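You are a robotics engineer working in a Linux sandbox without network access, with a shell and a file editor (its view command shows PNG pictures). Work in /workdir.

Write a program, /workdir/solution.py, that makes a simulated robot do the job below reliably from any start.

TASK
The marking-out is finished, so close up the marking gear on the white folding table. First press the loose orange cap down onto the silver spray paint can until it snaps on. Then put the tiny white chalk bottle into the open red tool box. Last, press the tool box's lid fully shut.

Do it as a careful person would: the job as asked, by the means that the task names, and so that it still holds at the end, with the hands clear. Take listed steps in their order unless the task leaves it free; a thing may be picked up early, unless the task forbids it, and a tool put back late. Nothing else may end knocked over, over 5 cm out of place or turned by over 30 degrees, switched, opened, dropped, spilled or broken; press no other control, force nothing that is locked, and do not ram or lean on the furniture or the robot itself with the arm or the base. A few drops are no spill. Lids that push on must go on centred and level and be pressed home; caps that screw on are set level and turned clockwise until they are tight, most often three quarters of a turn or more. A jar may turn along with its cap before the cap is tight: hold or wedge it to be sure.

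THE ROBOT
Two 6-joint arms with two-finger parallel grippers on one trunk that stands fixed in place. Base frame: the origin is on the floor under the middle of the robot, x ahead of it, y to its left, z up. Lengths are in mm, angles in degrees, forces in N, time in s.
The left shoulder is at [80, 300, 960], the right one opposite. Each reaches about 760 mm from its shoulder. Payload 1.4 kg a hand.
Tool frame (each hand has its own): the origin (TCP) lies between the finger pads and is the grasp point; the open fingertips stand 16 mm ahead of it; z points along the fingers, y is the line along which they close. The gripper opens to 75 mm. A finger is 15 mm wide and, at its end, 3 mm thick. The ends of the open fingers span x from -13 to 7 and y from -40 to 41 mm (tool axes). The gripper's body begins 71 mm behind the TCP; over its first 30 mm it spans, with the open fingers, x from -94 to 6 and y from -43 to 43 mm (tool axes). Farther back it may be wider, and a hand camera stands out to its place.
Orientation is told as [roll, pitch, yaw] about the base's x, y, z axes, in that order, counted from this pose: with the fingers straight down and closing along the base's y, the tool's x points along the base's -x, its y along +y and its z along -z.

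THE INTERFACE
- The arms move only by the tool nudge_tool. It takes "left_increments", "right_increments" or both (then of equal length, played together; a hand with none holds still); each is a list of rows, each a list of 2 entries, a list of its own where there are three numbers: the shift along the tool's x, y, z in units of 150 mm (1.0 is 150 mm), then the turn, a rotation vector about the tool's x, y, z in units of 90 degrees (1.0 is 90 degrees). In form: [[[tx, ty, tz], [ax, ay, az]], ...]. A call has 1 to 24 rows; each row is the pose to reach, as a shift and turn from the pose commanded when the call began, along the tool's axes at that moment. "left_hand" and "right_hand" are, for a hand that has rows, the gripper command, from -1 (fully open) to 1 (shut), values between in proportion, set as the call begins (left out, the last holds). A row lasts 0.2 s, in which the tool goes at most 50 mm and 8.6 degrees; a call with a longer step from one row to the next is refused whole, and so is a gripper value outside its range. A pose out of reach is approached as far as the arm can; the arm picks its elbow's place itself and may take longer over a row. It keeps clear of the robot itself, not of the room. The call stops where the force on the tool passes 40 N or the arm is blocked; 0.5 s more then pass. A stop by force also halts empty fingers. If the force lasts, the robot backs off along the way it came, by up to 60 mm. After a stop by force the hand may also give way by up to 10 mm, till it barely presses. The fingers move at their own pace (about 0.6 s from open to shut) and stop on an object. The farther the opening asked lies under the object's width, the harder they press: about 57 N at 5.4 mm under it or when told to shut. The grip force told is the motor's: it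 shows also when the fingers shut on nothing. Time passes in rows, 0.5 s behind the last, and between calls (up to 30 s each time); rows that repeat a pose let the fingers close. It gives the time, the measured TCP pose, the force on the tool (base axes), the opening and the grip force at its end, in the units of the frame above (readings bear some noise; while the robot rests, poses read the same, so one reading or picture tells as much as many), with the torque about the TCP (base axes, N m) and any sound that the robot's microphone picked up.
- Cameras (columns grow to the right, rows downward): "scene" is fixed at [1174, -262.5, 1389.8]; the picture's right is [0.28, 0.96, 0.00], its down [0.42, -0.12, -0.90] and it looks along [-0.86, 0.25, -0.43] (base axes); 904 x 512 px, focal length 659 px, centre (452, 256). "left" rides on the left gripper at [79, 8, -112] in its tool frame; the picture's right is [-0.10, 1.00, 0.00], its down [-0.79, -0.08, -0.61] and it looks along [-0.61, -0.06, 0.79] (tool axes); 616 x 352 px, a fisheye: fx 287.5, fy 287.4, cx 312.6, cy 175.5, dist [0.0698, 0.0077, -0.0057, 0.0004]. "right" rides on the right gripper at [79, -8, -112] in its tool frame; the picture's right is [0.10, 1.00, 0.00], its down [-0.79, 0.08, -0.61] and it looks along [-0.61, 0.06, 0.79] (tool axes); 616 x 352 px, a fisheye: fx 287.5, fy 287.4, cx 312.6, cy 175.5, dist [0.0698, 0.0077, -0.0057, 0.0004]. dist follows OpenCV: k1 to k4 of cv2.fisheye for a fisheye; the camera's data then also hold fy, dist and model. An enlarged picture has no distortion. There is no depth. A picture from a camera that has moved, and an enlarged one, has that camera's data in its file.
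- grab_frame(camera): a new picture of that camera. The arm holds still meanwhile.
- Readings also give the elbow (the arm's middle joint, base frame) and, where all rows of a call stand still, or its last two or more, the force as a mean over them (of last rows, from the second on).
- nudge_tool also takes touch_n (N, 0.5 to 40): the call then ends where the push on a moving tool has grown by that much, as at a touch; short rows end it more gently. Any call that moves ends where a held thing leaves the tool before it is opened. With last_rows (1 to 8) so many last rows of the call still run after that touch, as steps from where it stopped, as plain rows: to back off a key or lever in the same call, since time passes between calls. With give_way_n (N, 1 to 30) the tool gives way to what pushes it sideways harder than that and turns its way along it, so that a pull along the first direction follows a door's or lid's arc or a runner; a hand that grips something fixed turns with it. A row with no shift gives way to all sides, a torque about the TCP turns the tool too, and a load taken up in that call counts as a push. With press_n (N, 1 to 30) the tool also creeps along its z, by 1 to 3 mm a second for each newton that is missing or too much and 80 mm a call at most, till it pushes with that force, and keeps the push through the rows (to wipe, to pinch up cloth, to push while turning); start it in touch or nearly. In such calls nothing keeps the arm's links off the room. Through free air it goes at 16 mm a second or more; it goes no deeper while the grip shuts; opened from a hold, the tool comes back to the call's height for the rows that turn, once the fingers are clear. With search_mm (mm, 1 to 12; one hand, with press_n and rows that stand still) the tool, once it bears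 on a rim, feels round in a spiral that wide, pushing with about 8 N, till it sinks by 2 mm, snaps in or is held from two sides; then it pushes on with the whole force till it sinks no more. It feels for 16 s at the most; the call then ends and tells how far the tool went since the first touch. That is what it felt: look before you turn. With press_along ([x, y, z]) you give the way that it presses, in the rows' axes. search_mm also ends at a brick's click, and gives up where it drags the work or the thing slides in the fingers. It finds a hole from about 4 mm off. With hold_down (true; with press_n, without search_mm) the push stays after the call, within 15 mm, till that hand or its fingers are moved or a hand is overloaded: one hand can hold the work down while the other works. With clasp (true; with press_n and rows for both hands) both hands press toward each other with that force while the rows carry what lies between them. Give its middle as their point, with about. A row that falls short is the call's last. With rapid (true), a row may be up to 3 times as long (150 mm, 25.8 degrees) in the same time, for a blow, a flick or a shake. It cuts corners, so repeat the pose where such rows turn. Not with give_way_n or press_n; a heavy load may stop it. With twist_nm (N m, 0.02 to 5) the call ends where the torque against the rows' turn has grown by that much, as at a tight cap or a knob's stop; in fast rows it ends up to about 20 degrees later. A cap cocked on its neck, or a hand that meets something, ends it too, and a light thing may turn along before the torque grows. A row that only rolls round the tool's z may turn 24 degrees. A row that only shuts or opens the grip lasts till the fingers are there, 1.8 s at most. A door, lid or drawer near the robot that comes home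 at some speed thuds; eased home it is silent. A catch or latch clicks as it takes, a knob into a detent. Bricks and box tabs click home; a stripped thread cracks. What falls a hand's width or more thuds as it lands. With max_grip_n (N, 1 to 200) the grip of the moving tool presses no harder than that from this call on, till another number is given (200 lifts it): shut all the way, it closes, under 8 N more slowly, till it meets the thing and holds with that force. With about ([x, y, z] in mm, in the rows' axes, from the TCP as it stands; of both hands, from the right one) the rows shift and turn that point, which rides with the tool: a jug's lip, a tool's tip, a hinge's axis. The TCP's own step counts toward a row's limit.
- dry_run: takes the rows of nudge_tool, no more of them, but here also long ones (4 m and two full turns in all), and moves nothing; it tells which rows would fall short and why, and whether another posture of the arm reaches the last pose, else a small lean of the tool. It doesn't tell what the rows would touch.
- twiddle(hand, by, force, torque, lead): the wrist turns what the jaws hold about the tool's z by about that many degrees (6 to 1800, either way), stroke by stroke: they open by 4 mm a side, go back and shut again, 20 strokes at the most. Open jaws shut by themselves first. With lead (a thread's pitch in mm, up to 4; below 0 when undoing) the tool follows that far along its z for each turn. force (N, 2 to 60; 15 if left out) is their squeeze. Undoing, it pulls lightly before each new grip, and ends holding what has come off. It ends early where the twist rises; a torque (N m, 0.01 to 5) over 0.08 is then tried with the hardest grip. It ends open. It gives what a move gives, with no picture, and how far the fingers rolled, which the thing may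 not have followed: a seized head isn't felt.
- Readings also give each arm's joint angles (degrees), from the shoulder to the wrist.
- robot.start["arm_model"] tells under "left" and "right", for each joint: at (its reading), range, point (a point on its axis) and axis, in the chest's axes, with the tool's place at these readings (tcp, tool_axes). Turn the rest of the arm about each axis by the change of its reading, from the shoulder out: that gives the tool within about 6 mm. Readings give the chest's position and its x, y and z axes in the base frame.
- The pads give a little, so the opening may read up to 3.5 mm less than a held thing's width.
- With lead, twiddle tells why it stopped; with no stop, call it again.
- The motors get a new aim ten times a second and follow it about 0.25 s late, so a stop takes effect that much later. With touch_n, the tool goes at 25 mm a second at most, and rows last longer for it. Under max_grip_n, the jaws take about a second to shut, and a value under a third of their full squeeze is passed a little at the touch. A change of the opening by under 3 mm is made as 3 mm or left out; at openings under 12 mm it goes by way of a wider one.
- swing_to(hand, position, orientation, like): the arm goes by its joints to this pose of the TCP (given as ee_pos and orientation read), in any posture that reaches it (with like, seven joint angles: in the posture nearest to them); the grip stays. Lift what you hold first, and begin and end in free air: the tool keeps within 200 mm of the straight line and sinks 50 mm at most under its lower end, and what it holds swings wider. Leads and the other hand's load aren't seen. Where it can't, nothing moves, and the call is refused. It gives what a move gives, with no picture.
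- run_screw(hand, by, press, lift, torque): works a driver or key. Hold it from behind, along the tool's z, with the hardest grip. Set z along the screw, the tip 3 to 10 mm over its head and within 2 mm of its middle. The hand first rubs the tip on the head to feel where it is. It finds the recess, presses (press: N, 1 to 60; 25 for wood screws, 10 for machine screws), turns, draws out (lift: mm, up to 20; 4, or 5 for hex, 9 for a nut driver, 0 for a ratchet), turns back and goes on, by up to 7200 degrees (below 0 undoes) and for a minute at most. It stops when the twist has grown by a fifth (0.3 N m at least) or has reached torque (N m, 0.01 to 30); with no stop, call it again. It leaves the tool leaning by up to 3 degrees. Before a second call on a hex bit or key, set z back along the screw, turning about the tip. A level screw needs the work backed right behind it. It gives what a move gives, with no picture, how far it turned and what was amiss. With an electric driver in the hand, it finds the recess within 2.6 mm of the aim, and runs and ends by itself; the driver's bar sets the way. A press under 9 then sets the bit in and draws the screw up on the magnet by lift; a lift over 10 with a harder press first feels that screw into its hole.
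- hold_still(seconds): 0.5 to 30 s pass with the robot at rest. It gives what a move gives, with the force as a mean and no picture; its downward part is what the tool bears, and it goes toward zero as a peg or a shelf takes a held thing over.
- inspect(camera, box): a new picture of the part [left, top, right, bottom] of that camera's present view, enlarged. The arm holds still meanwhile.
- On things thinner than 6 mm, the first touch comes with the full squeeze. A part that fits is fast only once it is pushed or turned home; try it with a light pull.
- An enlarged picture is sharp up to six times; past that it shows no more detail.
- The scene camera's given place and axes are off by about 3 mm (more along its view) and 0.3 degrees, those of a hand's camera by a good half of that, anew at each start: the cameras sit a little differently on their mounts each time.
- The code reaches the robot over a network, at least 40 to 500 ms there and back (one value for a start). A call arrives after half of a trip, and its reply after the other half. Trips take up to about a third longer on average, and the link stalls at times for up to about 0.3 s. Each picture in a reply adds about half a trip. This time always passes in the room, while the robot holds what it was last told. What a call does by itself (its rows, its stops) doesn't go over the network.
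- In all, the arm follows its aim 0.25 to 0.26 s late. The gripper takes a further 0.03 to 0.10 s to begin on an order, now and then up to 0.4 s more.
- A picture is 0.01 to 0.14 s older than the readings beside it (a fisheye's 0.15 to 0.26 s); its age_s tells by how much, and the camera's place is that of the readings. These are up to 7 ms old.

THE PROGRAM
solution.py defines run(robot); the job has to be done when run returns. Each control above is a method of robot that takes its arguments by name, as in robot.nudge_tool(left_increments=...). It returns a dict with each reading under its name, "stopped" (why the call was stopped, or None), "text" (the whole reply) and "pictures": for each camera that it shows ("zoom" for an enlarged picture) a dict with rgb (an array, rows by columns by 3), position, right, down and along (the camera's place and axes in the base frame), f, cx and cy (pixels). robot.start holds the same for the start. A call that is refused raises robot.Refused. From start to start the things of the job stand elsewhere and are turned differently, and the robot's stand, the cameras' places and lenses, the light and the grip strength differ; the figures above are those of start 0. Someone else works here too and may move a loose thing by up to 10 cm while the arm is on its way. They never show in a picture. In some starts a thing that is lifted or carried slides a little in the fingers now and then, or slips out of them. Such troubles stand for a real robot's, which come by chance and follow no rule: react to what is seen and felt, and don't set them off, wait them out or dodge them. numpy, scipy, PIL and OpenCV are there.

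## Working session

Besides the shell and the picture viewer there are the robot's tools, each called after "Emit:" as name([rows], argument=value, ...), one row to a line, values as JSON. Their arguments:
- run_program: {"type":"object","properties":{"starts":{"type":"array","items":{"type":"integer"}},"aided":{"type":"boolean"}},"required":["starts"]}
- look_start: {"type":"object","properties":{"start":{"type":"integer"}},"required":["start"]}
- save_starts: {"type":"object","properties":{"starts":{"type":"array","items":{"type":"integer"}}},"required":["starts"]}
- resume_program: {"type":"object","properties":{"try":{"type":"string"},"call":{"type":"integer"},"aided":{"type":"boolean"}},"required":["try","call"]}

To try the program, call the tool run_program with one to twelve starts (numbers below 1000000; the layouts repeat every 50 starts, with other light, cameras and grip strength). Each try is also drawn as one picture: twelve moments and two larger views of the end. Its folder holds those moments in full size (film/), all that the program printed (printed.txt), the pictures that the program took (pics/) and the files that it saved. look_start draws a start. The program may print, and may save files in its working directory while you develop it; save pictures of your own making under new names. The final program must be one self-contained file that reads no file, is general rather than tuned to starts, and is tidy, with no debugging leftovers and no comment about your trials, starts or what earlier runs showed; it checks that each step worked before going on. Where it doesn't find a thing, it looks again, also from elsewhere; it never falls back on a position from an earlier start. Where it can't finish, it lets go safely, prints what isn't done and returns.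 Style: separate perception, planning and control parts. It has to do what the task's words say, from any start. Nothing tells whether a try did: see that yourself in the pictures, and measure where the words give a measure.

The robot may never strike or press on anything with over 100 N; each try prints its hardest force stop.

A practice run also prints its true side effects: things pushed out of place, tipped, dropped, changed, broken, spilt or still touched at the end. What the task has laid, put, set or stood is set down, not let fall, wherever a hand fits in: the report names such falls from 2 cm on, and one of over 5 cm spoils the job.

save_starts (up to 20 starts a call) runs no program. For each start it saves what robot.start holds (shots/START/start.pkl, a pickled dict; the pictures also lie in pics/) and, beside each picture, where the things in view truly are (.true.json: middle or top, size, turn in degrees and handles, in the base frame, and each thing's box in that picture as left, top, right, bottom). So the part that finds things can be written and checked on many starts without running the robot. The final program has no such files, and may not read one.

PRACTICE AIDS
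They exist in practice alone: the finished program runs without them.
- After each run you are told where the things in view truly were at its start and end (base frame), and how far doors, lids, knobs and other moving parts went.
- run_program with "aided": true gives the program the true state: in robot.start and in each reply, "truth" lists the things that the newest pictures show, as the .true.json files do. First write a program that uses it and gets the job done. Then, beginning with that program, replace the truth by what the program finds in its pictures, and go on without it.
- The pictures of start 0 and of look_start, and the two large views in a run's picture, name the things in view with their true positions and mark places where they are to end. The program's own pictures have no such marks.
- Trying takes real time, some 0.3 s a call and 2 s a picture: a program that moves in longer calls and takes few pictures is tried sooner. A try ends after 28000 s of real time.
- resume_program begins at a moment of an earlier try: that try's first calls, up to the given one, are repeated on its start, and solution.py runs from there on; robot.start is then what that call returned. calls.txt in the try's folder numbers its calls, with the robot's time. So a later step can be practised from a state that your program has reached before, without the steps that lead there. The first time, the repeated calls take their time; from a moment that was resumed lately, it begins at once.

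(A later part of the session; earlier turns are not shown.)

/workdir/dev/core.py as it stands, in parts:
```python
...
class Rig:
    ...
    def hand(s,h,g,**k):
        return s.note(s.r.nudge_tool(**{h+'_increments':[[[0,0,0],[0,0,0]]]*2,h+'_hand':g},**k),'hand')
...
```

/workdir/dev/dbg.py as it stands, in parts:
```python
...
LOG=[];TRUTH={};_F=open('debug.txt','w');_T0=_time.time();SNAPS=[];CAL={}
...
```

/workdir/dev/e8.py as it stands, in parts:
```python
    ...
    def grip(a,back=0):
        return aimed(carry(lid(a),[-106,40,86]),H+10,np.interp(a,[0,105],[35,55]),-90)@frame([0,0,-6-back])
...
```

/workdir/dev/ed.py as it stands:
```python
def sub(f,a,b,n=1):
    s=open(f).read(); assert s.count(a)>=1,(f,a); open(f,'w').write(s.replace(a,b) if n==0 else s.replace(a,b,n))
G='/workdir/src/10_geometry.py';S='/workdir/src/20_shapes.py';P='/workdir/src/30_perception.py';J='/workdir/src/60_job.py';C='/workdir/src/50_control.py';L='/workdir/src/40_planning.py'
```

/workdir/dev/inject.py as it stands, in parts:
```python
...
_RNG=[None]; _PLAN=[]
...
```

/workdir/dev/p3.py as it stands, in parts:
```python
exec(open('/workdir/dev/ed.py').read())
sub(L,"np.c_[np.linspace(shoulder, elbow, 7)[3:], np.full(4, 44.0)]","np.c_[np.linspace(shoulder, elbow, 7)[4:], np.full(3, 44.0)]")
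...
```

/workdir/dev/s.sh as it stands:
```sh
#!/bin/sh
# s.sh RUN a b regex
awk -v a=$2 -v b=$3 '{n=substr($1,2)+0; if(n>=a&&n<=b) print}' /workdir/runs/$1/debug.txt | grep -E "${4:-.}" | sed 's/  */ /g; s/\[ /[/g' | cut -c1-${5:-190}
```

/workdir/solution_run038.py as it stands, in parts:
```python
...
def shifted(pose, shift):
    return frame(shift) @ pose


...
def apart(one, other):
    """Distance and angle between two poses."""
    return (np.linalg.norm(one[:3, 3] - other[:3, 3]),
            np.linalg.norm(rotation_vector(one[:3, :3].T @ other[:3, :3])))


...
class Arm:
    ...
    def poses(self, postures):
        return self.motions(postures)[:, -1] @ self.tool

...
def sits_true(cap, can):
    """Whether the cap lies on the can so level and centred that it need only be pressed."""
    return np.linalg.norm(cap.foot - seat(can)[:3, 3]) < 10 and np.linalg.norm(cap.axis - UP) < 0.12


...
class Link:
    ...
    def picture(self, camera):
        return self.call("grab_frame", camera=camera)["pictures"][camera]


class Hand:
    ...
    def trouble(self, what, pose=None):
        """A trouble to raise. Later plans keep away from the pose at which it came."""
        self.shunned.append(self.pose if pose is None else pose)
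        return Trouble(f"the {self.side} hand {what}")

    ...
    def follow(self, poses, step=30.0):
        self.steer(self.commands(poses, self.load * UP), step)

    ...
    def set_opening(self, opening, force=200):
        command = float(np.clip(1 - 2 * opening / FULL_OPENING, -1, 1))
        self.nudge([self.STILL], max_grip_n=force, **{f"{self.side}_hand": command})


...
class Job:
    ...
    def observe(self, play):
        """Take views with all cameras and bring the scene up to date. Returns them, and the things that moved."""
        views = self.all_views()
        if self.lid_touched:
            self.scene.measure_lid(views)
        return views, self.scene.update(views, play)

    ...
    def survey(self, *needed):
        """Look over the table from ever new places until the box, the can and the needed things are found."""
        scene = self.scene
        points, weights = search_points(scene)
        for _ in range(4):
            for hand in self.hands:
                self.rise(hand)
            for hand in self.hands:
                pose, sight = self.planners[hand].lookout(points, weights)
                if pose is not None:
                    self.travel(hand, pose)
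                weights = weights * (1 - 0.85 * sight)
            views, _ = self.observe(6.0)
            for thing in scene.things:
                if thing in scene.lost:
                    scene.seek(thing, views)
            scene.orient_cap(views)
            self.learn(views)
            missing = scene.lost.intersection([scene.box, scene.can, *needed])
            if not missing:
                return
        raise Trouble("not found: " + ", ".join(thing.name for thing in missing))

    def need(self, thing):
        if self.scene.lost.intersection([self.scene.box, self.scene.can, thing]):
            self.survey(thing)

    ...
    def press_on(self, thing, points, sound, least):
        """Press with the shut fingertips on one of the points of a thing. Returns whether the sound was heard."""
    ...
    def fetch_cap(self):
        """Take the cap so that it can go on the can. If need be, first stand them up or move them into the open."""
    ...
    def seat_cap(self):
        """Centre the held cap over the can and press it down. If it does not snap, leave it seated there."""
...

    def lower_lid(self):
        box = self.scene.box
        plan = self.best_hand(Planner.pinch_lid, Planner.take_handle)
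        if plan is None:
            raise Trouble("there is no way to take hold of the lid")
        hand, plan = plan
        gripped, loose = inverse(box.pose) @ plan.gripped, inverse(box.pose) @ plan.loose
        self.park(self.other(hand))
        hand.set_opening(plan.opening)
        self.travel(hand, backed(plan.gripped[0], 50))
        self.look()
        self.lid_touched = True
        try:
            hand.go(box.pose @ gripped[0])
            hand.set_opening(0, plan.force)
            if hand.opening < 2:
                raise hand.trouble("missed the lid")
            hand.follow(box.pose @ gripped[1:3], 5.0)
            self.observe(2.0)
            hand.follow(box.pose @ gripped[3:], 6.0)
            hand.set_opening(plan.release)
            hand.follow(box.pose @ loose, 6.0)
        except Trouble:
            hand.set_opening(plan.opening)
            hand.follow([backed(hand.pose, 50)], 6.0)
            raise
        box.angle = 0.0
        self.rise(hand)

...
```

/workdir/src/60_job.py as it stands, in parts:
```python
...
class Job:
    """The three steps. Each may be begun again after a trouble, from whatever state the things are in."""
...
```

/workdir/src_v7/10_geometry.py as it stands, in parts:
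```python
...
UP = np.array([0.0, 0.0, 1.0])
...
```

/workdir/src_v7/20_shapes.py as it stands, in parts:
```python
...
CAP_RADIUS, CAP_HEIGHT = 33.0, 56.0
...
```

```bash
cd /workdir; cat > solution.py <<'E'
def run(robot):
    r = robot.start
    print({k: r[k] for k in r if k.startswith(('left_', 'right_')) and 'elbow' not in k}, r.get('heard'), r.get('stopped'))
    seen = {}
    for cam in ('scene', 'left', 'right'):
        r = robot.grab_frame(camera=cam)
        for t in r['truth']: seen[t['name']] = t
    for n, t in seen.items():
        if 'paint' in n or 'tool box' in n: print(t)
E
for s in 34 39; do sed -n 118,160p runs/038_start$s/calls.txt | tr '\n' ';' | sed 's/nudge_tool/n/g; s/grab_frame/g/g'; echo; done; grep -l "held thing left" runs/0[23]*/printed.txt | tr '\n' ' '; grep -h -B4 -A3 "held thing left" runs/03*/debug.txt | grep -v "check" | cut -c1-170 | head -40
```

```text
118 206.2 s n;119 207.0 s n;120 210.5 s n;121 214.2 s n;122 214.3 s inspect;123 214.5 s g;124 214.7 s g;125 221.7 s n;126 222.8 s n;127 225.2 s n;128 225.3 s inspect;129 225.5 s g;130 225.7 s g;131 228.8 s n;132 231.2 s n;133 232.1 s n;134 235.8 s n;135 236.0 s inspect;136 236.1 s g;137 236.6 s g;138 241.4 s n;139 244.5 s n;140 246.5 s n;141 247.3 s n;142 247.4 s inspect;143 247.7 s g;144 247.8 s g;145 251.9 s n;146 252.7 s n;147 253.8 s n;148 254.8 s n;149 255.8 s n;150 256.8 s n;151 257.9 s n;152 260.1 s n;153 261.5 s n;154 261.6 s inspect;155 261.8 s g;156 262.0 s g;157 265.5 s n;158 268.1 s n;159 268.9 s n;
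118 197.9 s g;119 198.1 s g;120 205.5 s n;121 206.5 s n;122 209.0 s n;123 209.2 s inspect;124 209.5 s g;125 209.7 s g;126 216.3 s n;127 219.4 s n;128 219.6 s inspect;129 219.9 s g;130 220.1 s g;131 225.0 s n;132 225.9 s n;133 229.8 s n;134 232.2 s n;135 233.0 s n;136 233.2 s inspect;137 233.5 s g;138 233.7 s g;139 238.1 s n;140 239.0 s n;141 239.8 s n;142 240.9 s n;143 242.0 s n;144 243.1 s n;145 244.1 s n;146 245.2 s n;147 247.5 s n;148 248.9 s n;149 249.1 s inspect;150 249.4 s g;151 249.7 s g;152 253.4 s n;153 256.3 s n;154 257.2 s n;
runs/021_start1/printed.txt runs/026_start2/printed.txt runs/027_start17/printed.txt runs/027_start19/printed.txt runs/029_start20/printed.txt runs/029_start21/printed.txt runs/029_start23/printed.txt runs/029_start24/printed.txt runs/030_start52/printed.txt runs/030_start9/printed.txt runs/031_start59/printed.txt runs/032_start3/printed.txt runs/032_start4/printed.txt runs/032_start5/printed.txt runs/032_start6/printed.txt runs/033_start11/printed.txt runs/033_start7/printed.txt runs/033_start8/printed.txt runs/034_start11/printed.txt runs/034_start28/printed.txt runs/034_start29/printed.txt runs/034_start8/printed.txt runs/038_start34/printed.txt runs/038_start39/printed.txt [212 137s] grip right_hand 1.0 20.1 10.4 [360.4, -137.5, 951.4]
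[216 138s] lid [ 588.3 -104.6  182.9   92.4]
[217 139s] EVENT click stopped in row 13 (right hand): the held thing left the tool; the commanded pose is now the measured one
[218 139s] grip right_hand -0.2 45.6 0.2 [473.4, -141.8, 1002.7]
[222 140s] lid [ 595.9 -103.6  184.2   -0.3]
--
[162 120s] grip right_hand 1.0 21.8 11.2 [466.5, -61.2, 934.5]
[166 121s] lid [694.4 -47.1 174.3  90.5]
[168 122s] EVENT click stopped in row 5 (right hand): the held thing left the tool; the commanded pose is now the measured one
[169 122s] grip right_hand -0.2 44.6 0.0 [664.0, -74.9, 952.0]
[173 123s] lid [693.6 -46.9 173.7  -0.8]
--
[328 244s] grip right_hand 1.0 22.1 7.0 [468.1, -55.6, 934.3]
[332 245s] lid [685.2 -40.7 173.2  88.5]
[334 246s] EVENT click stopped in row 4 (right hand): the held thing left the tool; the commanded pose is now the measured one
[335 246s] grip right_hand -0.2 45.3 0.1 [662.1, -71.2, 949.6]
[339 247s] lid [683.5 -40.3 172.6  -1. ]
--
[210 117s] grip right_hand 1.0 5.2 5.7 [735.1, -237.2, 1026.0]
[214 118s] lid [588.  -44.2   0.3  78.4]
[215 120s] EVENT None stopped in row 17 (right hand): the held thing left the tool; the commanded pose is now the measured one
[216 120s] grip right_hand -0.07 40.4 0.0 [568.4, -238.7, 990.8]
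[220 121s] lid [585.2 -46.6  -0.2  36.8]
--
[98 69s] place 31.5 [[  0.7  -0.7   0.  543.3]
 [  0.7   0.7   0.  -51.4]
 [  0.    0.    1.  745. ]
 [  0.    0.    0.    1. ]]
[99 69s] EVENT None stopped in row 6 (right hand): the held thing left the tool; the commanded pose is now the measured one
--
[96 74s] place 25.8 [[   0.3    1.     0.   540.9]
 [  -1.     0.3    0.  -167.1]
 [   0.     0.     1.   745. ]
 [   0.     0.     0.     1. ]]
[97 74s] EVENT None stopped in row 6 (right hand): the held thing left the tool; the commanded pose is now the measured one
--
[99 153s] grip left_hand 1.0 5.4 6.2 [724.7, 208.8, 1016.1]
[103 154s] lid [572.    1.5 360.3  80.7]
[104 156s] EVENT None stopped in row 17 (left hand): the held thing left the tool; the commanded pose is now the measured one
[105 156s] grip left_hand -0.07 40.0 0.1 [563.2, 208.7, 976.0]
```

Emit:
resume_program(try="038_start32", call=56, aided=true)

```text
start 32: the program ran to its end; ended at 105 s after 3 calls; force stops 0; side effects: marking can/cap is still touched; picture: runs/041_start32/film.png
truly, at the start (base frame, mm): marking paint can middle [424.0, -66.0, 842.0], turned -88.0 degrees; chalk bottle middle [361.0, -165.0, 777.0], turned -149.0 degrees; tool box middle [580.0, -90.0, 801.0], turned -90.0 degrees; tool box lid middle [755.0, -90.0, 957.0], turned to 105.0 degrees (shut 0.0, open 105.0); delivery note middle [470.0, 290.0, 740.0], its own corners [[396.0, 131.0, 740.0], [602.0, 175.0, 740.0], [544.0, 449.0, 740.0], [338.0, 405.0, 740.0]], 100% lying open; travel mug lid middle [650.0, 415.0, 938.0], turned 0.0 degrees; travel mug middle [650.0, 415.0, 833.0], turned 0.0 degrees; marking paint cap middle [310.0, 50.0, 768.0], turned 0.0 degrees; white screw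 carton middle [522.0, -565.0, 875.0], turned -4.0 degrees; folding plan table middle [628.0, 617.0, 370.0], turned 0.0 degrees
truly, at the end (base frame, mm): marking paint can middle [424.0, -66.0, 842.0], turned -88.0 degrees; chalk bottle middle [361.0, -165.0, 777.0], turned -149.0 degrees; tool box middle [580.0, -90.0, 801.0], turned -90.0 degrees; tool box lid middle [755.0, -90.0, 957.0], turned to 105.0 degrees (shut 0.0, open 105.0); marking paint cap middle [422.0, -69.0, 933.0], turned -30.0 degrees; delivery note middle [470.0, 290.0, 740.0], its own corners [[396.0, 131.0, 740.0], [602.0, 175.0, 740.0], [544.0, 449.0, 740.0], [338.0, 405.0, 740.0]], 100% lying open; travel mug lid middle [650.0, 415.0, 938.0], turned 0.0 degrees
truly, parts that move: tool box lid turns from 0 (shut) to 105 (open) degrees: 105 at the start, 105 to 105 on the way, 105 at the end
{'left_ee_pos': [267.0, 316.7, 1071.8], 'left_orientation': [1.8, -34.4, -16.6], 'left_ft_force': [1.6, -0.5, 0.2], 'left_ft_torque': [-0.01, 0.03, 0.0], 'left_grip_width': 75.0, 'left_finger_force': 0.2, 'left_joint angles': [-10.6, -30.5, 0.0, 108.7, 69.7, 76.8, -22.7], 'right_ee_pos': [421.7, -79.0, 927.1], 'right_orientation': [0.8, -22.2, 28.5], 'right_ft_force': [-3.6, -2.5, 23.6], 'right_ft_torque': [0.25, -0.53, 0.02], 'right_grip_width': 66.5, 'right_finger_force': 32.3, 'right_joint angles': [31.3, 23.2, 0.0, 88.9, 45.7, 90.2, 2.6]} None None
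{'name': 'marking paint can', 'centre': [424.0, -66.0, 842.0], 'size': [66.0, 66.0, 205.0], 'yaw': -88.0, 'tilt': 0, 'foot_top_z': [740.0, 945.0]}
{'name': 'tool box', 'centre': [580.0, -90.0, 801.0], 'size': [400.0, 208.0, 123.0], 'yaw': -90.0, 'tilt': 0, 'foot_top_z': [740.0, 863.0]}
{'name': 'tool box lid', 'centre': [755.0, -90.0, 957.0], 'handles': [[747.0, -90.0, 1069.0]], 'moves': 'turns', 'axis': [0.0, 1.0, 0.0], 'pivot': [686.0, -90.0, 864.0], 'now': 105.0, 'shut_open': [0.0, 105.0]}
{'name': 'marking paint cap', 'centre': [422.0, -69.0, 933.0], 'size': [68.0, 66.0, 57.0], 'yaw': -30.0, 'tilt': 0, 'foot_top_z': [904.0, 961.0]}
```

Emit:
resume_program(try="038_start34", call=131, aided=true)

```text
start 34: the program ran to its end; ended at 229 s after 3 calls; force stops 0; side effects: tool box lid is still touched; picture: runs/042_start34/film.png
truly, at the start (base frame, mm): marking paint can middle [360.0, 70.0, 842.0], turned 0.0 degrees; chalk bottle middle [298.0, -38.0, 777.0], turned 27.0 degrees; tool box middle [535.0, -84.0, 801.0], turned -82.0 degrees; tool box lid middle [708.0, -61.0, 957.0], turned to 105.0 degrees (shut 0.0, open 105.0); delivery note middle [420.0, 290.0, 740.0], its own corners [[346.0, 131.0, 740.0], [552.0, 175.0, 740.0], [494.0, 449.0, 740.0], [288.0, 405.0, 740.0]], 100% lying open; travel mug lid middle [600.0, 415.0, 938.0], turned 0.0 degrees; travel mug middle [600.0, 415.0, 833.0], turned 0.0 degrees; white screw carton middle [472.0, -565.0, 875.0], turned -4.0 degrees; marking paint cap middle [260.0, 50.0, 768.0], turned 0.0 degrees; folding plan table middle [578.0, 617.0, 370.0], turned 0.0 degrees; orange carton back flap middle [744.0, -540.0, 918.0], turned to 118.0 degrees (shut 0.0, open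 200.0); anchor box middle [810.0, 170.0, 777.0], turned -12.0 degrees
truly, at the end (base frame, mm): marking paint can middle [360.0, 70.0, 842.0], turned 0.0 degrees; chalk bottle middle [540.0, -86.0, 781.0], turned 43.0 degrees; tool box middle [534.0, -84.0, 801.0], turned -83.0 degrees; tool box lid middle [583.0, -78.0, 965.0], turned to 38.8 degrees (shut 0.0, open 105.0); marking paint cap middle [360.0, 70.0, 933.0], turned 45.0 degrees; white screw carton middle [472.0, -565.0, 875.0], turned -4.0 degrees; site radio volume dial middle [814.0, -267.0, 838.0], turned to 0.0 degrees (shut 0.0, open 120.0); delivery note middle [420.0, 290.0, 740.0], its own corners [[346.0, 131.0, 740.0], [552.0, 175.0, 740.0], [494.0, 449.0, 740.0], [288.0, 405.0, 740.0]], 100% lying open; orange carton back flap middle [744.0, -540.0, 918.0], turned to 118.0 degrees (shut 0.0, open 200.0); travel mug lid middle [600.0, 415.0, 938.0], turned 0.0 degrees; site radio middle [850.0, -197.0, 782.0], turned 0.0 degrees; site radio tuning dial middle [886.0, -267.0, 838.0], turned to 0.0 degrees (shut 0.0, open 180.0); travel mug middle [600.0, 415.0, 833.0], turned 0.0 degrees
truly, parts that move: tool box lid turns from 0 (shut) to 105 (open) degrees: 105 at the start, 36.2 to 105 on the way, 38.8 at the end; orange carton back flap turns from 0 (shut) to 200 (open) degrees: 118 at the start, 118 to 118 on the way, 118 at the end; site radio volume dial turns from 0 (shut) to 120 (open) degrees: 0 at the start, 0 to 0 on the way, 0 at the end; site radio tuning dial turns from 0 (shut) to 180 (open) degrees: 0 at the start, 0 to 0 on the way, 0 at the end
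{'left_ee_pos': [268.1, 321.7, 1064.8], 'left_orientation': [-0.5, -30.7, -15.9], 'left_ft_force': [0.1, 0.7, 0.8], 'left_ft_torque': [0.02, -0.01, -0.02], 'left_grip_width': 75.1, 'left_finger_force': 0.0, 'left_joint angles': [-12.4, -26.7, 0.0, 107.0, 72.2, 75.6, -24.9], 'right_ee_pos': [488.9, -286.3, 994.5], 'right_orientation': [19.5, -80.7, -10.7], 'right_ft_force': [0.3, 0.3, -6.2], 'right_ft_torque': [-0.05, -0.1, -0.03], 'right_grip_width': 40.2, 'right_finger_force': 0.3, 'right_joint angles': [-2.8, -5.1, 0.0, 144.8, -40.8, 78.2, 1.3]} None None
{'name': 'marking paint can', 'centre': [360.0, 70.0, 842.0], 'size': [66.0, 66.0, 205.0], 'yaw': 0.0, 'tilt': 0, 'foot_top_z': [740.0, 945.0]}
{'name': 'tool box', 'centre': [534.0, -84.0, 801.0], 'size': [400.0, 208.0, 123.0], 'yaw': -83.0, 'tilt': 0, 'foot_top_z': [740.0, 863.0]}
{'name': 'tool box lid', 'centre': [583.0, -78.0, 965.0], 'handles': [[478.0, -91.0, 1003.0]], 'moves': 'turns', 'axis': [-0.12, 0.99, 0.0], 'pivot': [639.0, -71.0, 864.0], 'now': 38.8, 'shut_open': [0.0, 105.0]}
{'name': 'marking paint cap', 'centre': [360.0, 70.0, 933.0], 'size': [68.0, 66.0, 57.0], 'yaw': 45.0, 'tilt': 0, 'foot_top_z': [905.0, 962.0]}
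```

```bash
cd /workdir; cat dev/mkinj.sh; ls dev; cat dev/inj*.py | head -80
```

```text
#!/bin/sh
cd /workdir && (cat src/[1-6]*.py dev/dbg.py dev/inject.py; echo "def faults(rng): return $1") > solution.py && python -m py_compile solution.py
cal.py
cal2.py
capcrops.py
core.py
dbg.py
dev_off.py
drop.py
e1.py
e2.py
e3.py
e4.py
e5.py
e6.py
e7.py
e8.py
e_lid.py
ed.py
errs.py
hollow.py
hollow2.py
inject.py
jumps.py
kin.py
lidpull.py
mkinj.sh
mkres.sh
oor.py
ov.py
p1.py
p2.py
p3.py
pics.py
reg.py
regcmp.py
regtest.py
res.py
rev.py
rev2.py
rev3.py
s.sh
sheet.py
t1.py
t2.py
t3.py
t4.py
t_box.py
tr.py
variants.py
w.py
x1.py
x2.py
x3.py
x4.py
x5.py
x6.py
x7.py
x8.py
x_probe.py

# ---- fault injection (development only) ----
_RNG=[None]; _PLAN=[]
_follow=Hand.follow; _travel=Job.travel
def _travel_with_faults(self,hand,goal):
    rng=_RNG[0]; sc=self.scene
    key=('slip',sc.held.name) if hand.grasp is not None else ('move',getattr(self,'target',None))
    if _PLAN and _PLAN[0][:2]==key:
        fault=_PLAN.pop(0)
        if key[0]=='slip':
            way=np.concatenate(self.planners[hand].way(goal)); n=max(1,int(round(len(way)*fault[2])))
            hand.follow(way[:n]) if n<3 or n>=len(way) else hand.follow(way[:n-1])
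            nxt=[way[min(n+k,len(way)-1)] for k in (0,1)]
            cs=[between(hand.command,c,min(1,45*(k+1)/max(apart(hand.command,c)[0],1)/2,8*(k+1)/max(apart(hand.command,c)[1],1)/2)) for k,c in enumerate(hand.commands(nxt,0*UP))]
            rows=[[(s[:3,3]/150).tolist(),(rotation_vector(s[:3,:3])/90).tolist()] for s in inverse(hand.command)@np.array(cs)]
            hand.nudge(rows,**{hand.side+'_hand':float(np.clip(1-2*(hand.opening+9)/75,-1,1))}); hand.command=hand.stated_pose
            hand.set_opening(0,15); print('INJECTED slip of',key[1],'at',hand.pose[:3,3].round(),'call',len(LOG))
            raise hand.trouble('was stopped: the held thing left the tool')
        _travel(self,hand,goal)
        return
    _travel(self,hand,goal)
Job.travel=_travel_with_faults
_pick=Job.pick_up
def _pick_up(self,thing,goals):
    if _PLAN and _PLAN[0][:2]==('move',thing.name):
        f=_PLAN.pop(0); t=[t for t in self.scene.things if t.name==f[2]][0]; old=t.state.copy()
        for _ in range(50):
            t.state=old.copy(); a=_RNG[0].uniform(0,2*np.pi); t.state[:2]+=f[3]*np.array([np.cos(a),np.sin(a)])
            if t is self.scene.box or free_room(t,[o for o in self.scene.standing() if o is not t])>10: break
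        print('INJECTED belief shift of',t.name,(t.state-old)[:2].round(),'call',len(LOG))
    return _pick(self,thing,goals)
Job.pick_up=_pick_up
_run0=_run
def _run(robot):
    k=int(abs(robot.start['left_ee_pos'][0]*10+robot.start['right_ee_pos'][1]*70)); _RNG[0]=np.random.default_rng(k)
    _PLAN.extend(faults(_RNG[0])); print('faults',_PLAN)
    _run0(robot)
```

Emit:
resume_program(try="038_start32", call=48, aided=true)

```text
start 32: the program ran to its end; ended at 98 s after 3 calls; force stops 0; side effects: marking can/cap is still touched; picture: runs/043_start32/film.png
truly, at the start (base frame, mm): marking paint can middle [424.0, -66.0, 842.0], turned -88.0 degrees; chalk bottle middle [361.0, -165.0, 777.0], turned -149.0 degrees; tool box middle [580.0, -90.0, 801.0], turned -90.0 degrees; tool box lid middle [755.0, -90.0, 957.0], turned to 105.0 degrees (shut 0.0, open 105.0); delivery note middle [470.0, 290.0, 740.0], its own corners [[396.0, 131.0, 740.0], [602.0, 175.0, 740.0], [544.0, 449.0, 740.0], [338.0, 405.0, 740.0]], 100% lying open; travel mug lid middle [650.0, 415.0, 938.0], turned 0.0 degrees; travel mug middle [650.0, 415.0, 833.0], turned 0.0 degrees; marking paint cap middle [310.0, 50.0, 768.0], turned 0.0 degrees; white screw carton middle [522.0, -565.0, 875.0], turned -4.0 degrees; folding plan table middle [628.0, 617.0, 370.0], turned 0.0 degrees
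truly, at the end (base frame, mm): marking paint can middle [424.0, -66.0, 842.0], turned -88.0 degrees; chalk bottle middle [361.0, -165.0, 777.0], turned -149.0 degrees; tool box middle [580.0, -90.0, 801.0], turned -90.0 degrees; tool box lid middle [755.0, -90.0, 957.0], turned to 105.0 degrees (shut 0.0, open 105.0); marking paint cap middle [424.0, -68.0, 938.0], turned -30.0 degrees; delivery note middle [470.0, 290.0, 740.0], its own corners [[396.0, 131.0, 740.0], [602.0, 175.0, 740.0], [544.0, 449.0, 740.0], [338.0, 405.0, 740.0]], 100% lying open; travel mug lid middle [650.0, 415.0, 938.0], turned 0.0 degrees
truly, parts that move: tool box lid turns from 0 (shut) to 105 (open) degrees: 105 at the start, 105 to 105 on the way, 105 at the end
{'left_ee_pos': [267.0, 316.7, 1071.9], 'left_orientation': [1.8, -34.4, -16.6], 'left_ft_force': [1.6, -0.5, 0.3], 'left_ft_torque': [-0.01, 0.03, 0.0], 'left_grip_width': 75.0, 'left_finger_force': 0.2, 'left_joint angles': [-10.5, -30.5, 0.0, 108.7, 69.7, 76.8, -22.7], 'right_ee_pos': [427.2, -75.3, 940.1], 'right_orientation': [1.9, -26.9, 27.9], 'right_ft_force': [1.7, 0.7, 2.4], 'right_ft_torque': [-0.05, 0.09, 0.05], 'right_grip_width': 66.5, 'right_finger_force': 32.4, 'right_joint angles': [31.0, 20.1, 0.0, 91.4, 41.5, 89.5, 2.7]} None None
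{'name': 'marking paint can', 'centre': [424.0, -66.0, 842.0], 'size': [66.0, 66.0, 205.0], 'yaw': -88.0, 'tilt': 0, 'foot_top_z': [740.0, 945.0]}
{'name': 'tool box', 'centre': [580.0, -90.0, 801.0], 'size': [400.0, 208.0, 123.0], 'yaw': -90.0, 'tilt': 0, 'foot_top_z': [740.0, 863.0]}
{'name': 'tool box lid', 'centre': [755.0, -90.0, 957.0], 'handles': [[747.0, -90.0, 1069.0]], 'moves': 'turns', 'axis': [0.0, 1.0, 0.0], 'pivot': [686.0, -90.0, 864.0], 'now': 105.0, 'shut_open': [0.0, 105.0]}
{'name': 'marking paint cap', 'centre': [424.0, -68.0, 938.0], 'size': [68.0, 66.0, 57.0], 'yaw': -30.0, 'tilt': 0, 'foot_top_z': [910.0, 967.0]}
```

```bash
cd /workdir; cp -r src src_v8; grep -h "relative err" runs/03[0-6]*/debug.txt | wc -l; for d in runs/03[0-6]*; do [ -f $d/debug.txt ] && awk '/relative err/{l=$0} / press 2.0/{if(l!=""){print l; exit}}' $d/debug.txt | sed 's/  */ /g' | cut -c1-100; done
```

```text
110
[48 55s] relative err [0.4 0.1 0.4] true off [ 1. 1. 98.]
[45 52s] relative err [-0.2 -0.5 0.9] true off [ 0. 0. 99.]
[103 85s] relative err [-0.7 0.5 1.4] true off [ 2. -1. 97.]
[89 66s] relative err [1.1 0.1 0.2] true off [-1. 0. 98.]
[103 75s] relative err [-0.4 -1.1 1.3] true off [ 1. 1. 97.]
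[95 66s] relative err [0.3 0.4 0.6] true off [ 1. 1. 98.]
[72 74s] relative err [-0. 0.3 1.3] true off [ 1. 0. 101.]
[76 130s] relative err [1. 0.4 0.5] true off [-1. 0. 99.]
[81 75s] relative err [0.6 0.6 0.3] true off [ 0. -1. 97.]
[57 64s] relative err [0.5 0.5 0.3] true off [-1. -1. 99.]
[91 67s] relative err [0.5 0.5 2.2] true off [ 0. 0. 94.]
[62 56s] relative err [0.5 1.1 0.5] true off [ 0. 0. 96.]
[42 52s] relative err [0.2 0.5 1.2] true off [ 0. 0. 98.]
[64 73s] relative err [-0.7 1.8 1.9] true off [ 1. 0. 96.]
[66 84s] relative err [0.2 0. 0. ] true off [ 0. 1. 99.]
[59 91s] relative err [0.6 0.2 0.3] true off [ 0. -1. 98.]
[54 58s] relative err [ 0.1 -0.7 2. ] true off [-1. 0. 96.]
[48 59s] relative err [0.7 0.1 1. ] true off [ 0. 0. 96.]
[42 75s] relative err [-0.3 0.4 1.2] true off [ 0. 0. 97.]
[43 79s] relative err [1.4 0.2 0.7] true off [ 1. 1. 97.]
[48 81s] relative err [ 0.7 -0.1 -0. ] true off [ 2. 1. 98.]
[43 78s] relative err [ 0.1 -0. 0.2] true off [ 0. 0. 98.]
[41 76s] relative err [ 0.8 -0.1 0.2] true off [ 0. 0. 99.]
```

```bash
cd /workdir; python - <<'E'
exec(open('/workdir/dev/ed.py').read())
sub(J,'''        scene = self.scene
        if not self.cap_snapped:
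            self.need(scene.cap)
            if scene.held is not scene.cap and sits_true(scene.cap, scene.can):
                self.press_on(scene.cap, [scene.cap.foot + CAP_HEIGHT * UP], "snap", 0)
            else:
                if scene.held is not scene.cap:
                    self.fetch_cap()
                self.seat_cap()
        if not self.cap_snapped:
''','''        """Press the cap on: with the fingertips if it already sits on the can, else, or failing that, in a grip."""
        scene = self.scene
        if not self.cap_snapped:
            self.need(scene.cap)
            if scene.held is not scene.cap and sits_true(scene.cap, scene.can):
                self.press_on(scene.cap, [scene.cap.foot + CAP_HEIGHT * UP], "snap", 0)
        if not self.cap_snapped:
            if scene.held is not scene.cap:
                self.fetch_cap()
            self.seat_cap()
        if not self.cap_snapped:
''')
sub(J,'''            hand.follow(box.pose @ gripped[3:], 6.0)
            hand.set_opening(plan.release)
''','''            self.draw_lid(hand, box.pose @ gripped[3:])
            hand.set_opening(plan.release)
''')
sub(J,'''    def lower_lid(self):
''','''    def draw_lid(self, hand, poses):
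        """Lead the gripped lid through poses. Near their end it may as well slide out and lean on a finger."""
        try:
            hand.follow(poses, 6.0)
        except Trouble:
            self.observe(2.0)
            if not (20 < self.scene.box.angle < 65 and apart(hand.pose, poses[-1])[0] < 30):
                raise

    def lower_lid(self):
''')
E
cat >> dev/inject.py <<'E'
_lower=Job.lower
def _lower_off(self,hand,pose,support,relative,hover):
    if _PLAN and _PLAN[0][0]=='off' and self.scene.held is self.scene.cap:
        f=_PLAN.pop(0); a=_RNG[0].uniform(0,2*np.pi); relative=shifted(relative,[f[1]*np.cos(a),f[1]*np.sin(a),0]); print('INJECTED offset',relative[:2,3].round(1),'call',len(LOG))
    return _lower(self,hand,pose,support,relative,hover)
Job.lower=_lower_off
_draw=Job.draw_lid
def _draw_logged(self,hand,poses):
    n=len(LOG); _draw(self,hand,poses)
    if any(l[2].get('stopped') for l in LOG[n:]): print('lid slid; went on at',self.scene.box.angle)
Job.draw_lid=_draw_logged
E
dev/mkinj.sh "[('off',4.0),('off',4.0)]"
```

```text
(no output)
```

Emit:
run_program(starts=[34,39,32,84,89], aided=true)

```text
start 34: the program ran to its end; ended at 372 s after 240 calls; force stops 0; side effects: none; picture: runs/044_start34/film.png
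truly, at the start (base frame, mm): marking paint can middle [360.0, 70.0, 842.0], turned 0.0 degrees; chalk bottle middle [298.0, -38.0, 777.0], turned 27.0 degrees; tool box middle [535.0, -84.0, 801.0], turned -82.0 degrees; tool box lid middle [708.0, -61.0, 957.0], turned to 105.0 degrees (shut 0.0, open 105.0); delivery note middle [420.0, 290.0, 740.0], its own corners [[346.0, 131.0, 740.0], [552.0, 175.0, 740.0], [494.0, 449.0, 740.0], [288.0, 405.0, 740.0]], 100% lying open; travel mug lid middle [600.0, 415.0, 938.0], turned 0.0 degrees; travel mug middle [600.0, 415.0, 833.0], turned 0.0 degrees; white screw carton middle [472.0, -565.0, 875.0], turned -4.0 degrees; marking paint cap middle [260.0, 50.0, 768.0], turned 0.0 degrees; folding plan table middle [578.0, 617.0, 370.0], turned 0.0 degrees; orange carton back flap middle [744.0, -540.0, 918.0], turned to 118.0 degrees (shut 0.0, open 200.0); anchor box middle [810.0, 170.0, 777.0], turned -12.0 degrees
truly, at the end (base frame, mm): marking paint can middle [360.0, 70.0, 842.0], turned 0.0 degrees; tool box middle [532.0, -84.0, 801.0], turned -83.0 degrees; tool box lid middle [531.0, -84.0, 907.0], turned to -0.0 degrees (shut 0.0, open 105.0); marking paint cap middle [360.0, 70.0, 933.0], turned 46.0 degrees; delivery note middle [420.0, 290.0, 740.0], its own corners [[346.0, 131.0, 740.0], [552.0, 175.0, 740.0], [494.0, 449.0, 740.0], [288.0, 405.0, 740.0]], 100% lying open; travel mug lid middle [600.0, 415.0, 938.0], turned 0.0 degrees; white screw carton middle [472.0, -565.0, 875.0], turned -4.0 degrees; travel mug middle [600.0, 415.0, 833.0], turned 0.0 degrees
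truly, parts that move: tool box lid turns from 0 (shut) to 105 (open) degrees: 105 at the start, -0 to 105 on the way, -0 at the end; orange carton back flap turns from 0 (shut) to 200 (open) degrees: 118 at the start, 118 to 118 on the way, 118 at the end; site radio volume dial turns from 0 (shut) to 120 (open) degrees: 0 at the start, 0 to 0 on the way, 0 at the end; site radio tuning dial turns from 0 (shut) to 180 (open) degrees: 0 at the start, 0 to 0 on the way, 0 at the end
faults [('off', 4.0), ('off', 4.0)]
INJECTED offset [-1.1 -3.9] call 38
INJECTED offset [1.2 3.8] call 61
cap_can: the cap did not snap on

start 39: the program ran to its end; ended at 383 s after 253 calls; force stops 0; side effects: none; picture: runs/044_start39/film.png
truly, at the start (base frame, mm): marking paint can middle [365.0, 50.0, 842.0], turned -110.0 degrees; chalk bottle middle [283.0, 2.0, 777.0], turned 84.0 degrees; tool box middle [548.0, -44.0, 801.0], turned -95.0 degrees; tool box lid middle [722.0, -60.0, 957.0], turned to 105.0 degrees (shut 0.0, open 105.0); delivery note middle [420.0, 340.0, 740.0], its own corners [[346.0, 181.0, 740.0], [552.0, 225.0, 740.0], [494.0, 499.0, 740.0], [288.0, 455.0, 740.0]], 100% lying open; travel mug lid middle [600.0, 465.0, 938.0], turned 0.0 degrees; marking paint cap middle [260.0, 100.0, 768.0], turned 0.0 degrees; travel mug middle [600.0, 465.0, 833.0], turned 0.0 degrees; white screw carton middle [472.0, -515.0, 875.0], turned -4.0 degrees; site radio volume dial middle [814.0, -217.0, 838.0], turned to 0.0 degrees (shut 0.0, open 120.0); anchor box middle [810.0, 220.0, 777.0], turned -12.0 degrees; orange carton back flap middle [744.0, -490.0, 918.0], turned to 118.0 degrees (shut 0.0, open 200.0); folding plan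 table middle [578.0, 667.0, 370.0], turned 0.0 degrees
truly, at the end (base frame, mm): marking paint can middle [365.0, 50.0, 842.0], turned -110.0 degrees; tool box middle [550.0, -45.0, 801.0], turned -96.0 degrees; tool box lid middle [549.0, -44.0, 907.0], turned to -0.0 degrees (shut 0.0, open 105.0); marking paint cap middle [365.0, 50.0, 933.0], turned -30.0 degrees; white screw carton middle [472.0, -515.0, 875.0], turned -4.0 degrees; delivery note middle [420.0, 340.0, 740.0], its own corners [[346.0, 181.0, 740.0], [552.0, 225.0, 740.0], [494.0, 499.0, 740.0], [288.0, 455.0, 740.0]], 100% lying open; travel mug lid middle [600.0, 465.0, 938.0], turned 0.0 degrees; travel mug middle [600.0, 465.0, 833.0], turned 0.0 degrees
truly, parts that move: tool box lid turns from 0 (shut) to 105 (open) degrees: 105 at the start, -0 to 105 on the way, -0 at the end; site radio volume dial turns from 0 (shut) to 120 (open) degrees: 0 at the start, 0 to 0 on the way, 0 at the end; orange carton back flap turns from 0 (shut) to 200 (open) degrees: 118 at the start, 118 to 118 on the way, 118 at the end; site radio tuning dial turns from 0 (shut) to 180 (open) degrees: 0 at the start, 0 to 0 on the way, 0 at the end
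faults [('off', 4.0), ('off', 4.0)]
INJECTED offset [-1.4  3.7] call 40
INJECTED offset [0. 4.] call 63
cap_can: the cap did not snap on

start 32: the program ran to its end; ended at 348 s after 250 calls; force stops 0; side effects: none; picture: runs/044_start32/film.png
truly, at the start (base frame, mm): marking paint can middle [424.0, -66.0, 842.0], turned -88.0 degrees; chalk bottle middle [361.0, -165.0, 777.0], turned -149.0 degrees; tool box middle [580.0, -90.0, 801.0], turned -90.0 degrees; tool box lid middle [755.0, -90.0, 957.0], turned to 105.0 degrees (shut 0.0, open 105.0); delivery note middle [470.0, 290.0, 740.0], its own corners [[396.0, 131.0, 740.0], [602.0, 175.0, 740.0], [544.0, 449.0, 740.0], [338.0, 405.0, 740.0]], 100% lying open; travel mug lid middle [650.0, 415.0, 938.0], turned 0.0 degrees; travel mug middle [650.0, 415.0, 833.0], turned 0.0 degrees; marking paint cap middle [310.0, 50.0, 768.0], turned 0.0 degrees; white screw carton middle [522.0, -565.0, 875.0], turned -4.0 degrees; folding plan table middle [628.0, 617.0, 370.0], turned 0.0 degrees
truly, at the end (base frame, mm): marking paint can middle [424.0, -66.0, 842.0], turned -88.0 degrees; tool box middle [569.0, -89.0, 801.0], turned -87.0 degrees; tool box lid middle [568.0, -89.0, 907.0], turned to -0.0 degrees (shut 0.0, open 105.0); marking paint cap middle [424.0, -66.0, 933.0], turned -30.0 degrees; delivery note middle [470.0, 290.0, 740.0], its own corners [[396.0, 131.0, 740.0], [602.0, 175.0, 740.0], [544.0, 449.0, 740.0], [338.0, 405.0, 740.0]], 100% lying open; white screw carton middle [522.0, -565.0, 875.0], turned -4.0 degrees; travel mug lid middle [650.0, 415.0, 938.0], turned 0.0 degrees
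truly, parts that move: tool box lid turns from 0 (shut) to 105 (open) degrees: 105 at the start, -0 to 105 on the way, -0 at the end; orange carton back flap turns from 0 (shut) to 200 (open) degrees: 118 at the start, 118 to 118 on the way, 118 at the end; site radio volume dial turns from 0 (shut) to 120 (open) degrees: 0 at the start, 0 to 0 on the way, 0 at the end
faults [('off', 4.0), ('off', 4.0)]
INJECTED offset [1.9 3.5] call 31
INJECTED offset [0.6 4. ] call 60
cap_can: the cap did not snap on

start 84: the program ran to its end; ended at 257 s after 168 calls; force stops 0; side effects: none; picture: runs/044_start84/film.png
truly, at the start (base frame, mm): marking paint can middle [360.0, 70.0, 842.0], turned 0.0 degrees; chalk bottle middle [298.0, -38.0, 777.0], turned 27.0 degrees; tool box middle [535.0, -84.0, 801.0], turned -82.0 degrees; tool box lid middle [708.0, -61.0, 957.0], turned to 105.0 degrees (shut 0.0, open 105.0); delivery note middle [420.0, 290.0, 740.0], its own corners [[346.0, 131.0, 740.0], [552.0, 175.0, 740.0], [494.0, 449.0, 740.0], [288.0, 405.0, 740.0]], 100% lying open; travel mug lid middle [600.0, 415.0, 938.0], turned 0.0 degrees; travel mug middle [600.0, 415.0, 833.0], turned 0.0 degrees; white screw carton middle [472.0, -565.0, 875.0], turned -4.0 degrees; marking paint cap middle [260.0, 50.0, 768.0], turned 0.0 degrees; folding plan table middle [578.0, 617.0, 370.0], turned 0.0 degrees; orange carton back flap middle [744.0, -540.0, 918.0], turned to 118.0 degrees (shut 0.0, open 200.0); anchor box middle [810.0, 170.0, 777.0], turned -12.0 degrees
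truly, at the end (base frame, mm): marking paint can middle [360.0, 70.0, 842.0], turned 0.0 degrees; tool box middle [533.0, -84.0, 801.0], turned -83.0 degrees; tool box lid middle [532.0, -84.0, 907.0], turned to -0.0 degrees (shut 0.0, open 105.0); marking paint cap middle [358.0, 72.0, 933.0], turned 30.0 degrees; delivery note middle [420.0, 290.0, 740.0], its own corners [[346.0, 131.0, 740.0], [552.0, 175.0, 740.0], [494.0, 449.0, 740.0], [288.0, 405.0, 740.0]], 100% lying open; travel mug lid middle [600.0, 415.0, 938.0], turned 0.0 degrees; white screw carton middle [472.0, -565.0, 875.0], turned -4.0 degrees; travel mug middle [600.0, 415.0, 833.0], turned 0.0 degrees
truly, parts that move: tool box lid turns from 0 (shut) to 105 (open) degrees: 105 at the start, -0 to 105 on the way, -0 at the end; orange carton back flap turns from 0 (shut) to 200 (open) degrees: 118 at the start, 118 to 118 on the way, 118 at the end; site radio volume dial turns from 0 (shut) to 120 (open) degrees: 0 at the start, 0 to 0 on the way, 0 at the end; site radio tuning dial turns from 0 (shut) to 180 (open) degrees: 0 at the start, 0 to 0 on the way, 0 at the end
faults [('off', 4.0), ('off', 4.0)]
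INJECTED offset [3.  2.7] call 41
INJECTED offset [-2.4  3.2] call 63

start 89: the program ran to its end; ended at 385 s after 245 calls; force stops 0; side effects: none; picture: runs/044_start89/film.png
truly, at the start (base frame, mm): marking paint can middle [365.0, 50.0, 842.0], turned -110.0 degrees; chalk bottle middle [283.0, 2.0, 777.0], turned 84.0 degrees; tool box middle [548.0, -44.0, 801.0], turned -95.0 degrees; tool box lid middle [722.0, -60.0, 957.0], turned to 105.0 degrees (shut 0.0, open 105.0); delivery note middle [420.0, 340.0, 740.0], its own corners [[346.0, 181.0, 740.0], [552.0, 225.0, 740.0], [494.0, 499.0, 740.0], [288.0, 455.0, 740.0]], 100% lying open; marking paint cap middle [260.0, 100.0, 768.0], turned 0.0 degrees; travel mug lid middle [600.0, 465.0, 938.0], turned 0.0 degrees; travel mug middle [600.0, 465.0, 833.0], turned 0.0 degrees; white screw carton middle [472.0, -515.0, 875.0], turned -4.0 degrees; site radio volume dial middle [814.0, -217.0, 838.0], turned to 0.0 degrees (shut 0.0, open 120.0); anchor box middle [810.0, 220.0, 777.0], turned -12.0 degrees; orange carton back flap middle [744.0, -490.0, 918.0], turned to 118.0 degrees (shut 0.0, open 200.0); folding plan table middle [578.0, 667.0, 370.0], turned 0.0 degrees
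truly, at the end (base frame, mm): marking paint can middle [365.0, 50.0, 842.0], turned -110.0 degrees; tool box middle [541.0, -43.0, 801.0], turned -93.0 degrees; tool box lid middle [540.0, -43.0, 907.0], turned to -0.0 degrees (shut 0.0, open 105.0); marking paint cap middle [365.0, 50.0, 933.0], turned -27.0 degrees; white screw carton middle [472.0, -515.0, 875.0], turned -4.0 degrees; delivery note middle [420.0, 340.0, 740.0], its own corners [[346.0, 181.0, 740.0], [552.0, 225.0, 740.0], [494.0, 499.0, 740.0], [288.0, 455.0, 740.0]], 100% lying open; travel mug lid middle [600.0, 465.0, 938.0], turned 0.0 degrees; travel mug middle [600.0, 465.0, 833.0], turned 0.0 degrees
truly, parts that move: tool box lid turns from 0 (shut) to 105 (open) degrees: 105 at the start, -0 to 105 on the way, -0 at the end; site radio volume dial turns from 0 (shut) to 120 (open) degrees: 0 at the start, 0 to 0 on the way, 0 at the end; orange carton back flap turns from 0 (shut) to 200 (open) degrees: 118 at the start, 118 to 118 on the way, 118 at the end; site radio tuning dial turns from 0 (shut) to 180 (open) degrees: 0 at the start, 0 to 0 on the way, 0 at the end
faults [('off', 4.0), ('off', 4.0)]
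INJECTED offset [ 4.  -0.1] call 37
INJECTED offset [3.4 2.1] call 62
cap_can: the cap did not snap on
```

```bash
cd /workdir; dev/s.sh 044_start84 38 80 "EVENT|press|relative|grip" 130; python - <<'E'
exec(open('/workdir/dev/ed.py').read())
sub('/workdir/dev/inject.py','''    n=len(LOG); _draw(self,hand,poses)
''','''    n=len(LOG)
    if _PLAN and _PLAN[0][0]=='lid':
        _PLAN.pop(0)
        def once(p,step):
            del hand.follow; hand.follow(p,step); hand.set_opening(hand.opening+6); hand.set_opening(0,2.5); hand.command=hand.stated_pose
            raise hand.trouble('was stopped: injected')
        hand.follow=once
        _draw(self,hand,poses); print('INJECTED lid slide; went on at',self.scene.box.angle); return
    _draw(self,hand,poses)
''')
E
dev/mkinj.sh "[('lid',)]"
```

```text
[41 53s] relative err [0.5 0.1 0.6] true off [-2. -6. 144.]
[46 57s] relative err [0.4 0.7 1.4] true off [3. 3. 118.]
[51 59s] relative err [-0.2 1.6 2. ] true off [3. 3. 98.]
[54 59s] press 2.0 [-1.1 0.6 1.2] 
[55 59s] press 5.0 [-1.1 0.9 0.8] 
[56 60s] press 8.0 [-1.4 0.4 0.4] 
[57 60s] press 11.0 [-1. 0.6 0.1] 
[58 60s] press 14.0 [-1.2 0.3 -0.5] 
[59 60s] press 17.0 [-0.8 0.6 -0.9] 
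[60 60s] press 20.0 [-1.2 1.6 -1.2] 
[61 60s] press 23.0 [-3. 2.1 -5.4] 
[62 60s] press 26.0 [-4.7 2.8 -7.4] 
[68 62s] relative err [-0.1 0.5 1.8] true off [-2. 2. 117.]
[73 64s] relative err [-0.7 1.5 1.9] true off [-3. 3. 96.]
[76 64s] EVENT snap None
[76 64s] grip left_hand -1.0 74.9 0.0 [364.9, 72.2, 939.6]
```

Emit:
run_program(starts=[134,139], aided=true)

```text
start 134: the program ran to its end; ended at 265 s after 163 calls; force stops 0; side effects: none; picture: runs/045_start134/film.png
truly, at the start (base frame, mm): marking paint can middle [360.0, 70.0, 842.0], turned 0.0 degrees; chalk bottle middle [298.0, -38.0, 777.0], turned 27.0 degrees; tool box middle [535.0, -84.0, 801.0], turned -82.0 degrees; tool box lid middle [708.0, -61.0, 957.0], turned to 105.0 degrees (shut 0.0, open 105.0); delivery note middle [420.0, 290.0, 740.0], its own corners [[346.0, 131.0, 740.0], [552.0, 175.0, 740.0], [494.0, 449.0, 740.0], [288.0, 405.0, 740.0]], 100% lying open; travel mug lid middle [600.0, 415.0, 938.0], turned 0.0 degrees; travel mug middle [600.0, 415.0, 833.0], turned 0.0 degrees; white screw carton middle [472.0, -565.0, 875.0], turned -4.0 degrees; marking paint cap middle [260.0, 50.0, 768.0], turned 0.0 degrees; folding plan table middle [578.0, 617.0, 370.0], turned 0.0 degrees; site radio volume dial middle [814.0, -267.0, 838.0], turned to 0.0 degrees (shut 0.0, open 120.0); orange carton back flap middle [744.0, -540.0, 918.0], turned to 118.0 degrees (shut 0.0, open 200.0); anchor box middle [810.0, 170.0, 777.0], turned -12.0 degrees
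truly, at the end (base frame, mm): marking paint can middle [360.0, 70.0, 842.0], turned 0.0 degrees; tool box middle [535.0, -84.0, 801.0], turned -83.0 degrees; tool box lid middle [534.0, -84.0, 907.0], turned to -0.0 degrees (shut 0.0, open 105.0); marking paint cap middle [360.0, 70.0, 933.0], turned 45.0 degrees; delivery note middle [420.0, 290.0, 740.0], its own corners [[346.0, 131.0, 740.0], [552.0, 175.0, 740.0], [494.0, 449.0, 740.0], [288.0, 405.0, 740.0]], 100% lying open; travel mug lid middle [600.0, 415.0, 938.0], turned 0.0 degrees; white screw carton middle [472.0, -565.0, 875.0], turned -4.0 degrees; travel mug middle [600.0, 415.0, 833.0], turned 0.0 degrees
truly, parts that move: tool box lid turns from 0 (shut) to 105 (open) degrees: 105 at the start, -0 to 105 on the way, -0 at the end; site radio volume dial turns from 0 (shut) to 120 (open) degrees: 0 at the start, 0 to 0 on the way, 0 at the end; orange carton back flap turns from 0 (shut) to 200 (open) degrees: 118 at the start, 118 to 118 on the way, 118 at the end; site radio tuning dial turns from 0 (shut) to 180 (open) degrees: 0 at the start, 0 to 0 on the way, 0 at the end
faults [('lid',)]
INJECTED lid slide; went on at 49.46402470837552

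start 139: the program ran to its end; ended at 243 s after 152 calls; force stops 0; side effects: none; picture: runs/045_start139/film.png
truly, at the start (base frame, mm): marking paint can middle [365.0, 50.0, 842.0], turned -110.0 degrees; chalk bottle middle [283.0, 2.0, 777.0], turned 84.0 degrees; tool box middle [548.0, -44.0, 801.0], turned -95.0 degrees; tool box lid middle [722.0, -60.0, 957.0], turned to 105.0 degrees (shut 0.0, open 105.0); delivery note middle [420.0, 340.0, 740.0], its own corners [[346.0, 181.0, 740.0], [552.0, 225.0, 740.0], [494.0, 499.0, 740.0], [288.0, 455.0, 740.0]], 100% lying open; marking paint cap middle [260.0, 100.0, 768.0], turned 0.0 degrees; travel mug lid middle [600.0, 465.0, 938.0], turned 0.0 degrees; travel mug middle [600.0, 465.0, 833.0], turned 0.0 degrees; white screw carton middle [472.0, -515.0, 875.0], turned -4.0 degrees; anchor box middle [810.0, 220.0, 777.0], turned -12.0 degrees; orange carton back flap middle [744.0, -490.0, 918.0], turned to 118.0 degrees (shut 0.0, open 200.0); folding plan table middle [578.0, 667.0, 370.0], turned 0.0 degrees
truly, at the end (base frame, mm): marking paint can middle [365.0, 50.0, 842.0], turned -110.0 degrees; tool box middle [536.0, -42.0, 801.0], turned -92.0 degrees; tool box lid middle [535.0, -42.0, 907.0], turned to -0.0 degrees (shut 0.0, open 105.0); marking paint cap middle [365.0, 50.0, 933.0], turned -22.0 degrees; white screw carton middle [472.0, -515.0, 875.0], turned -4.0 degrees; delivery note middle [420.0, 340.0, 740.0], its own corners [[346.0, 181.0, 740.0], [552.0, 225.0, 740.0], [494.0, 499.0, 740.0], [288.0, 455.0, 740.0]], 100% lying open; travel mug lid middle [600.0, 465.0, 938.0], turned 0.0 degrees; travel mug middle [600.0, 465.0, 833.0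], turned 0.0 degrees
truly, parts that move: tool box lid turns from 0 (shut) to 105 (open) degrees: 105 at the start, -0 to 105 on the way, -0 at the end; orange carton back flap turns from 0 (shut) to 200 (open) degrees: 118 at the start, 118 to 118 on the way, 118 at the end; site radio volume dial turns from 0 (shut) to 120 (open) degrees: 0 at the start, 0 to 0 on the way, 0 at the end
faults [('lid',)]
INJECTED lid slide; went on at 52.61333524353587
```

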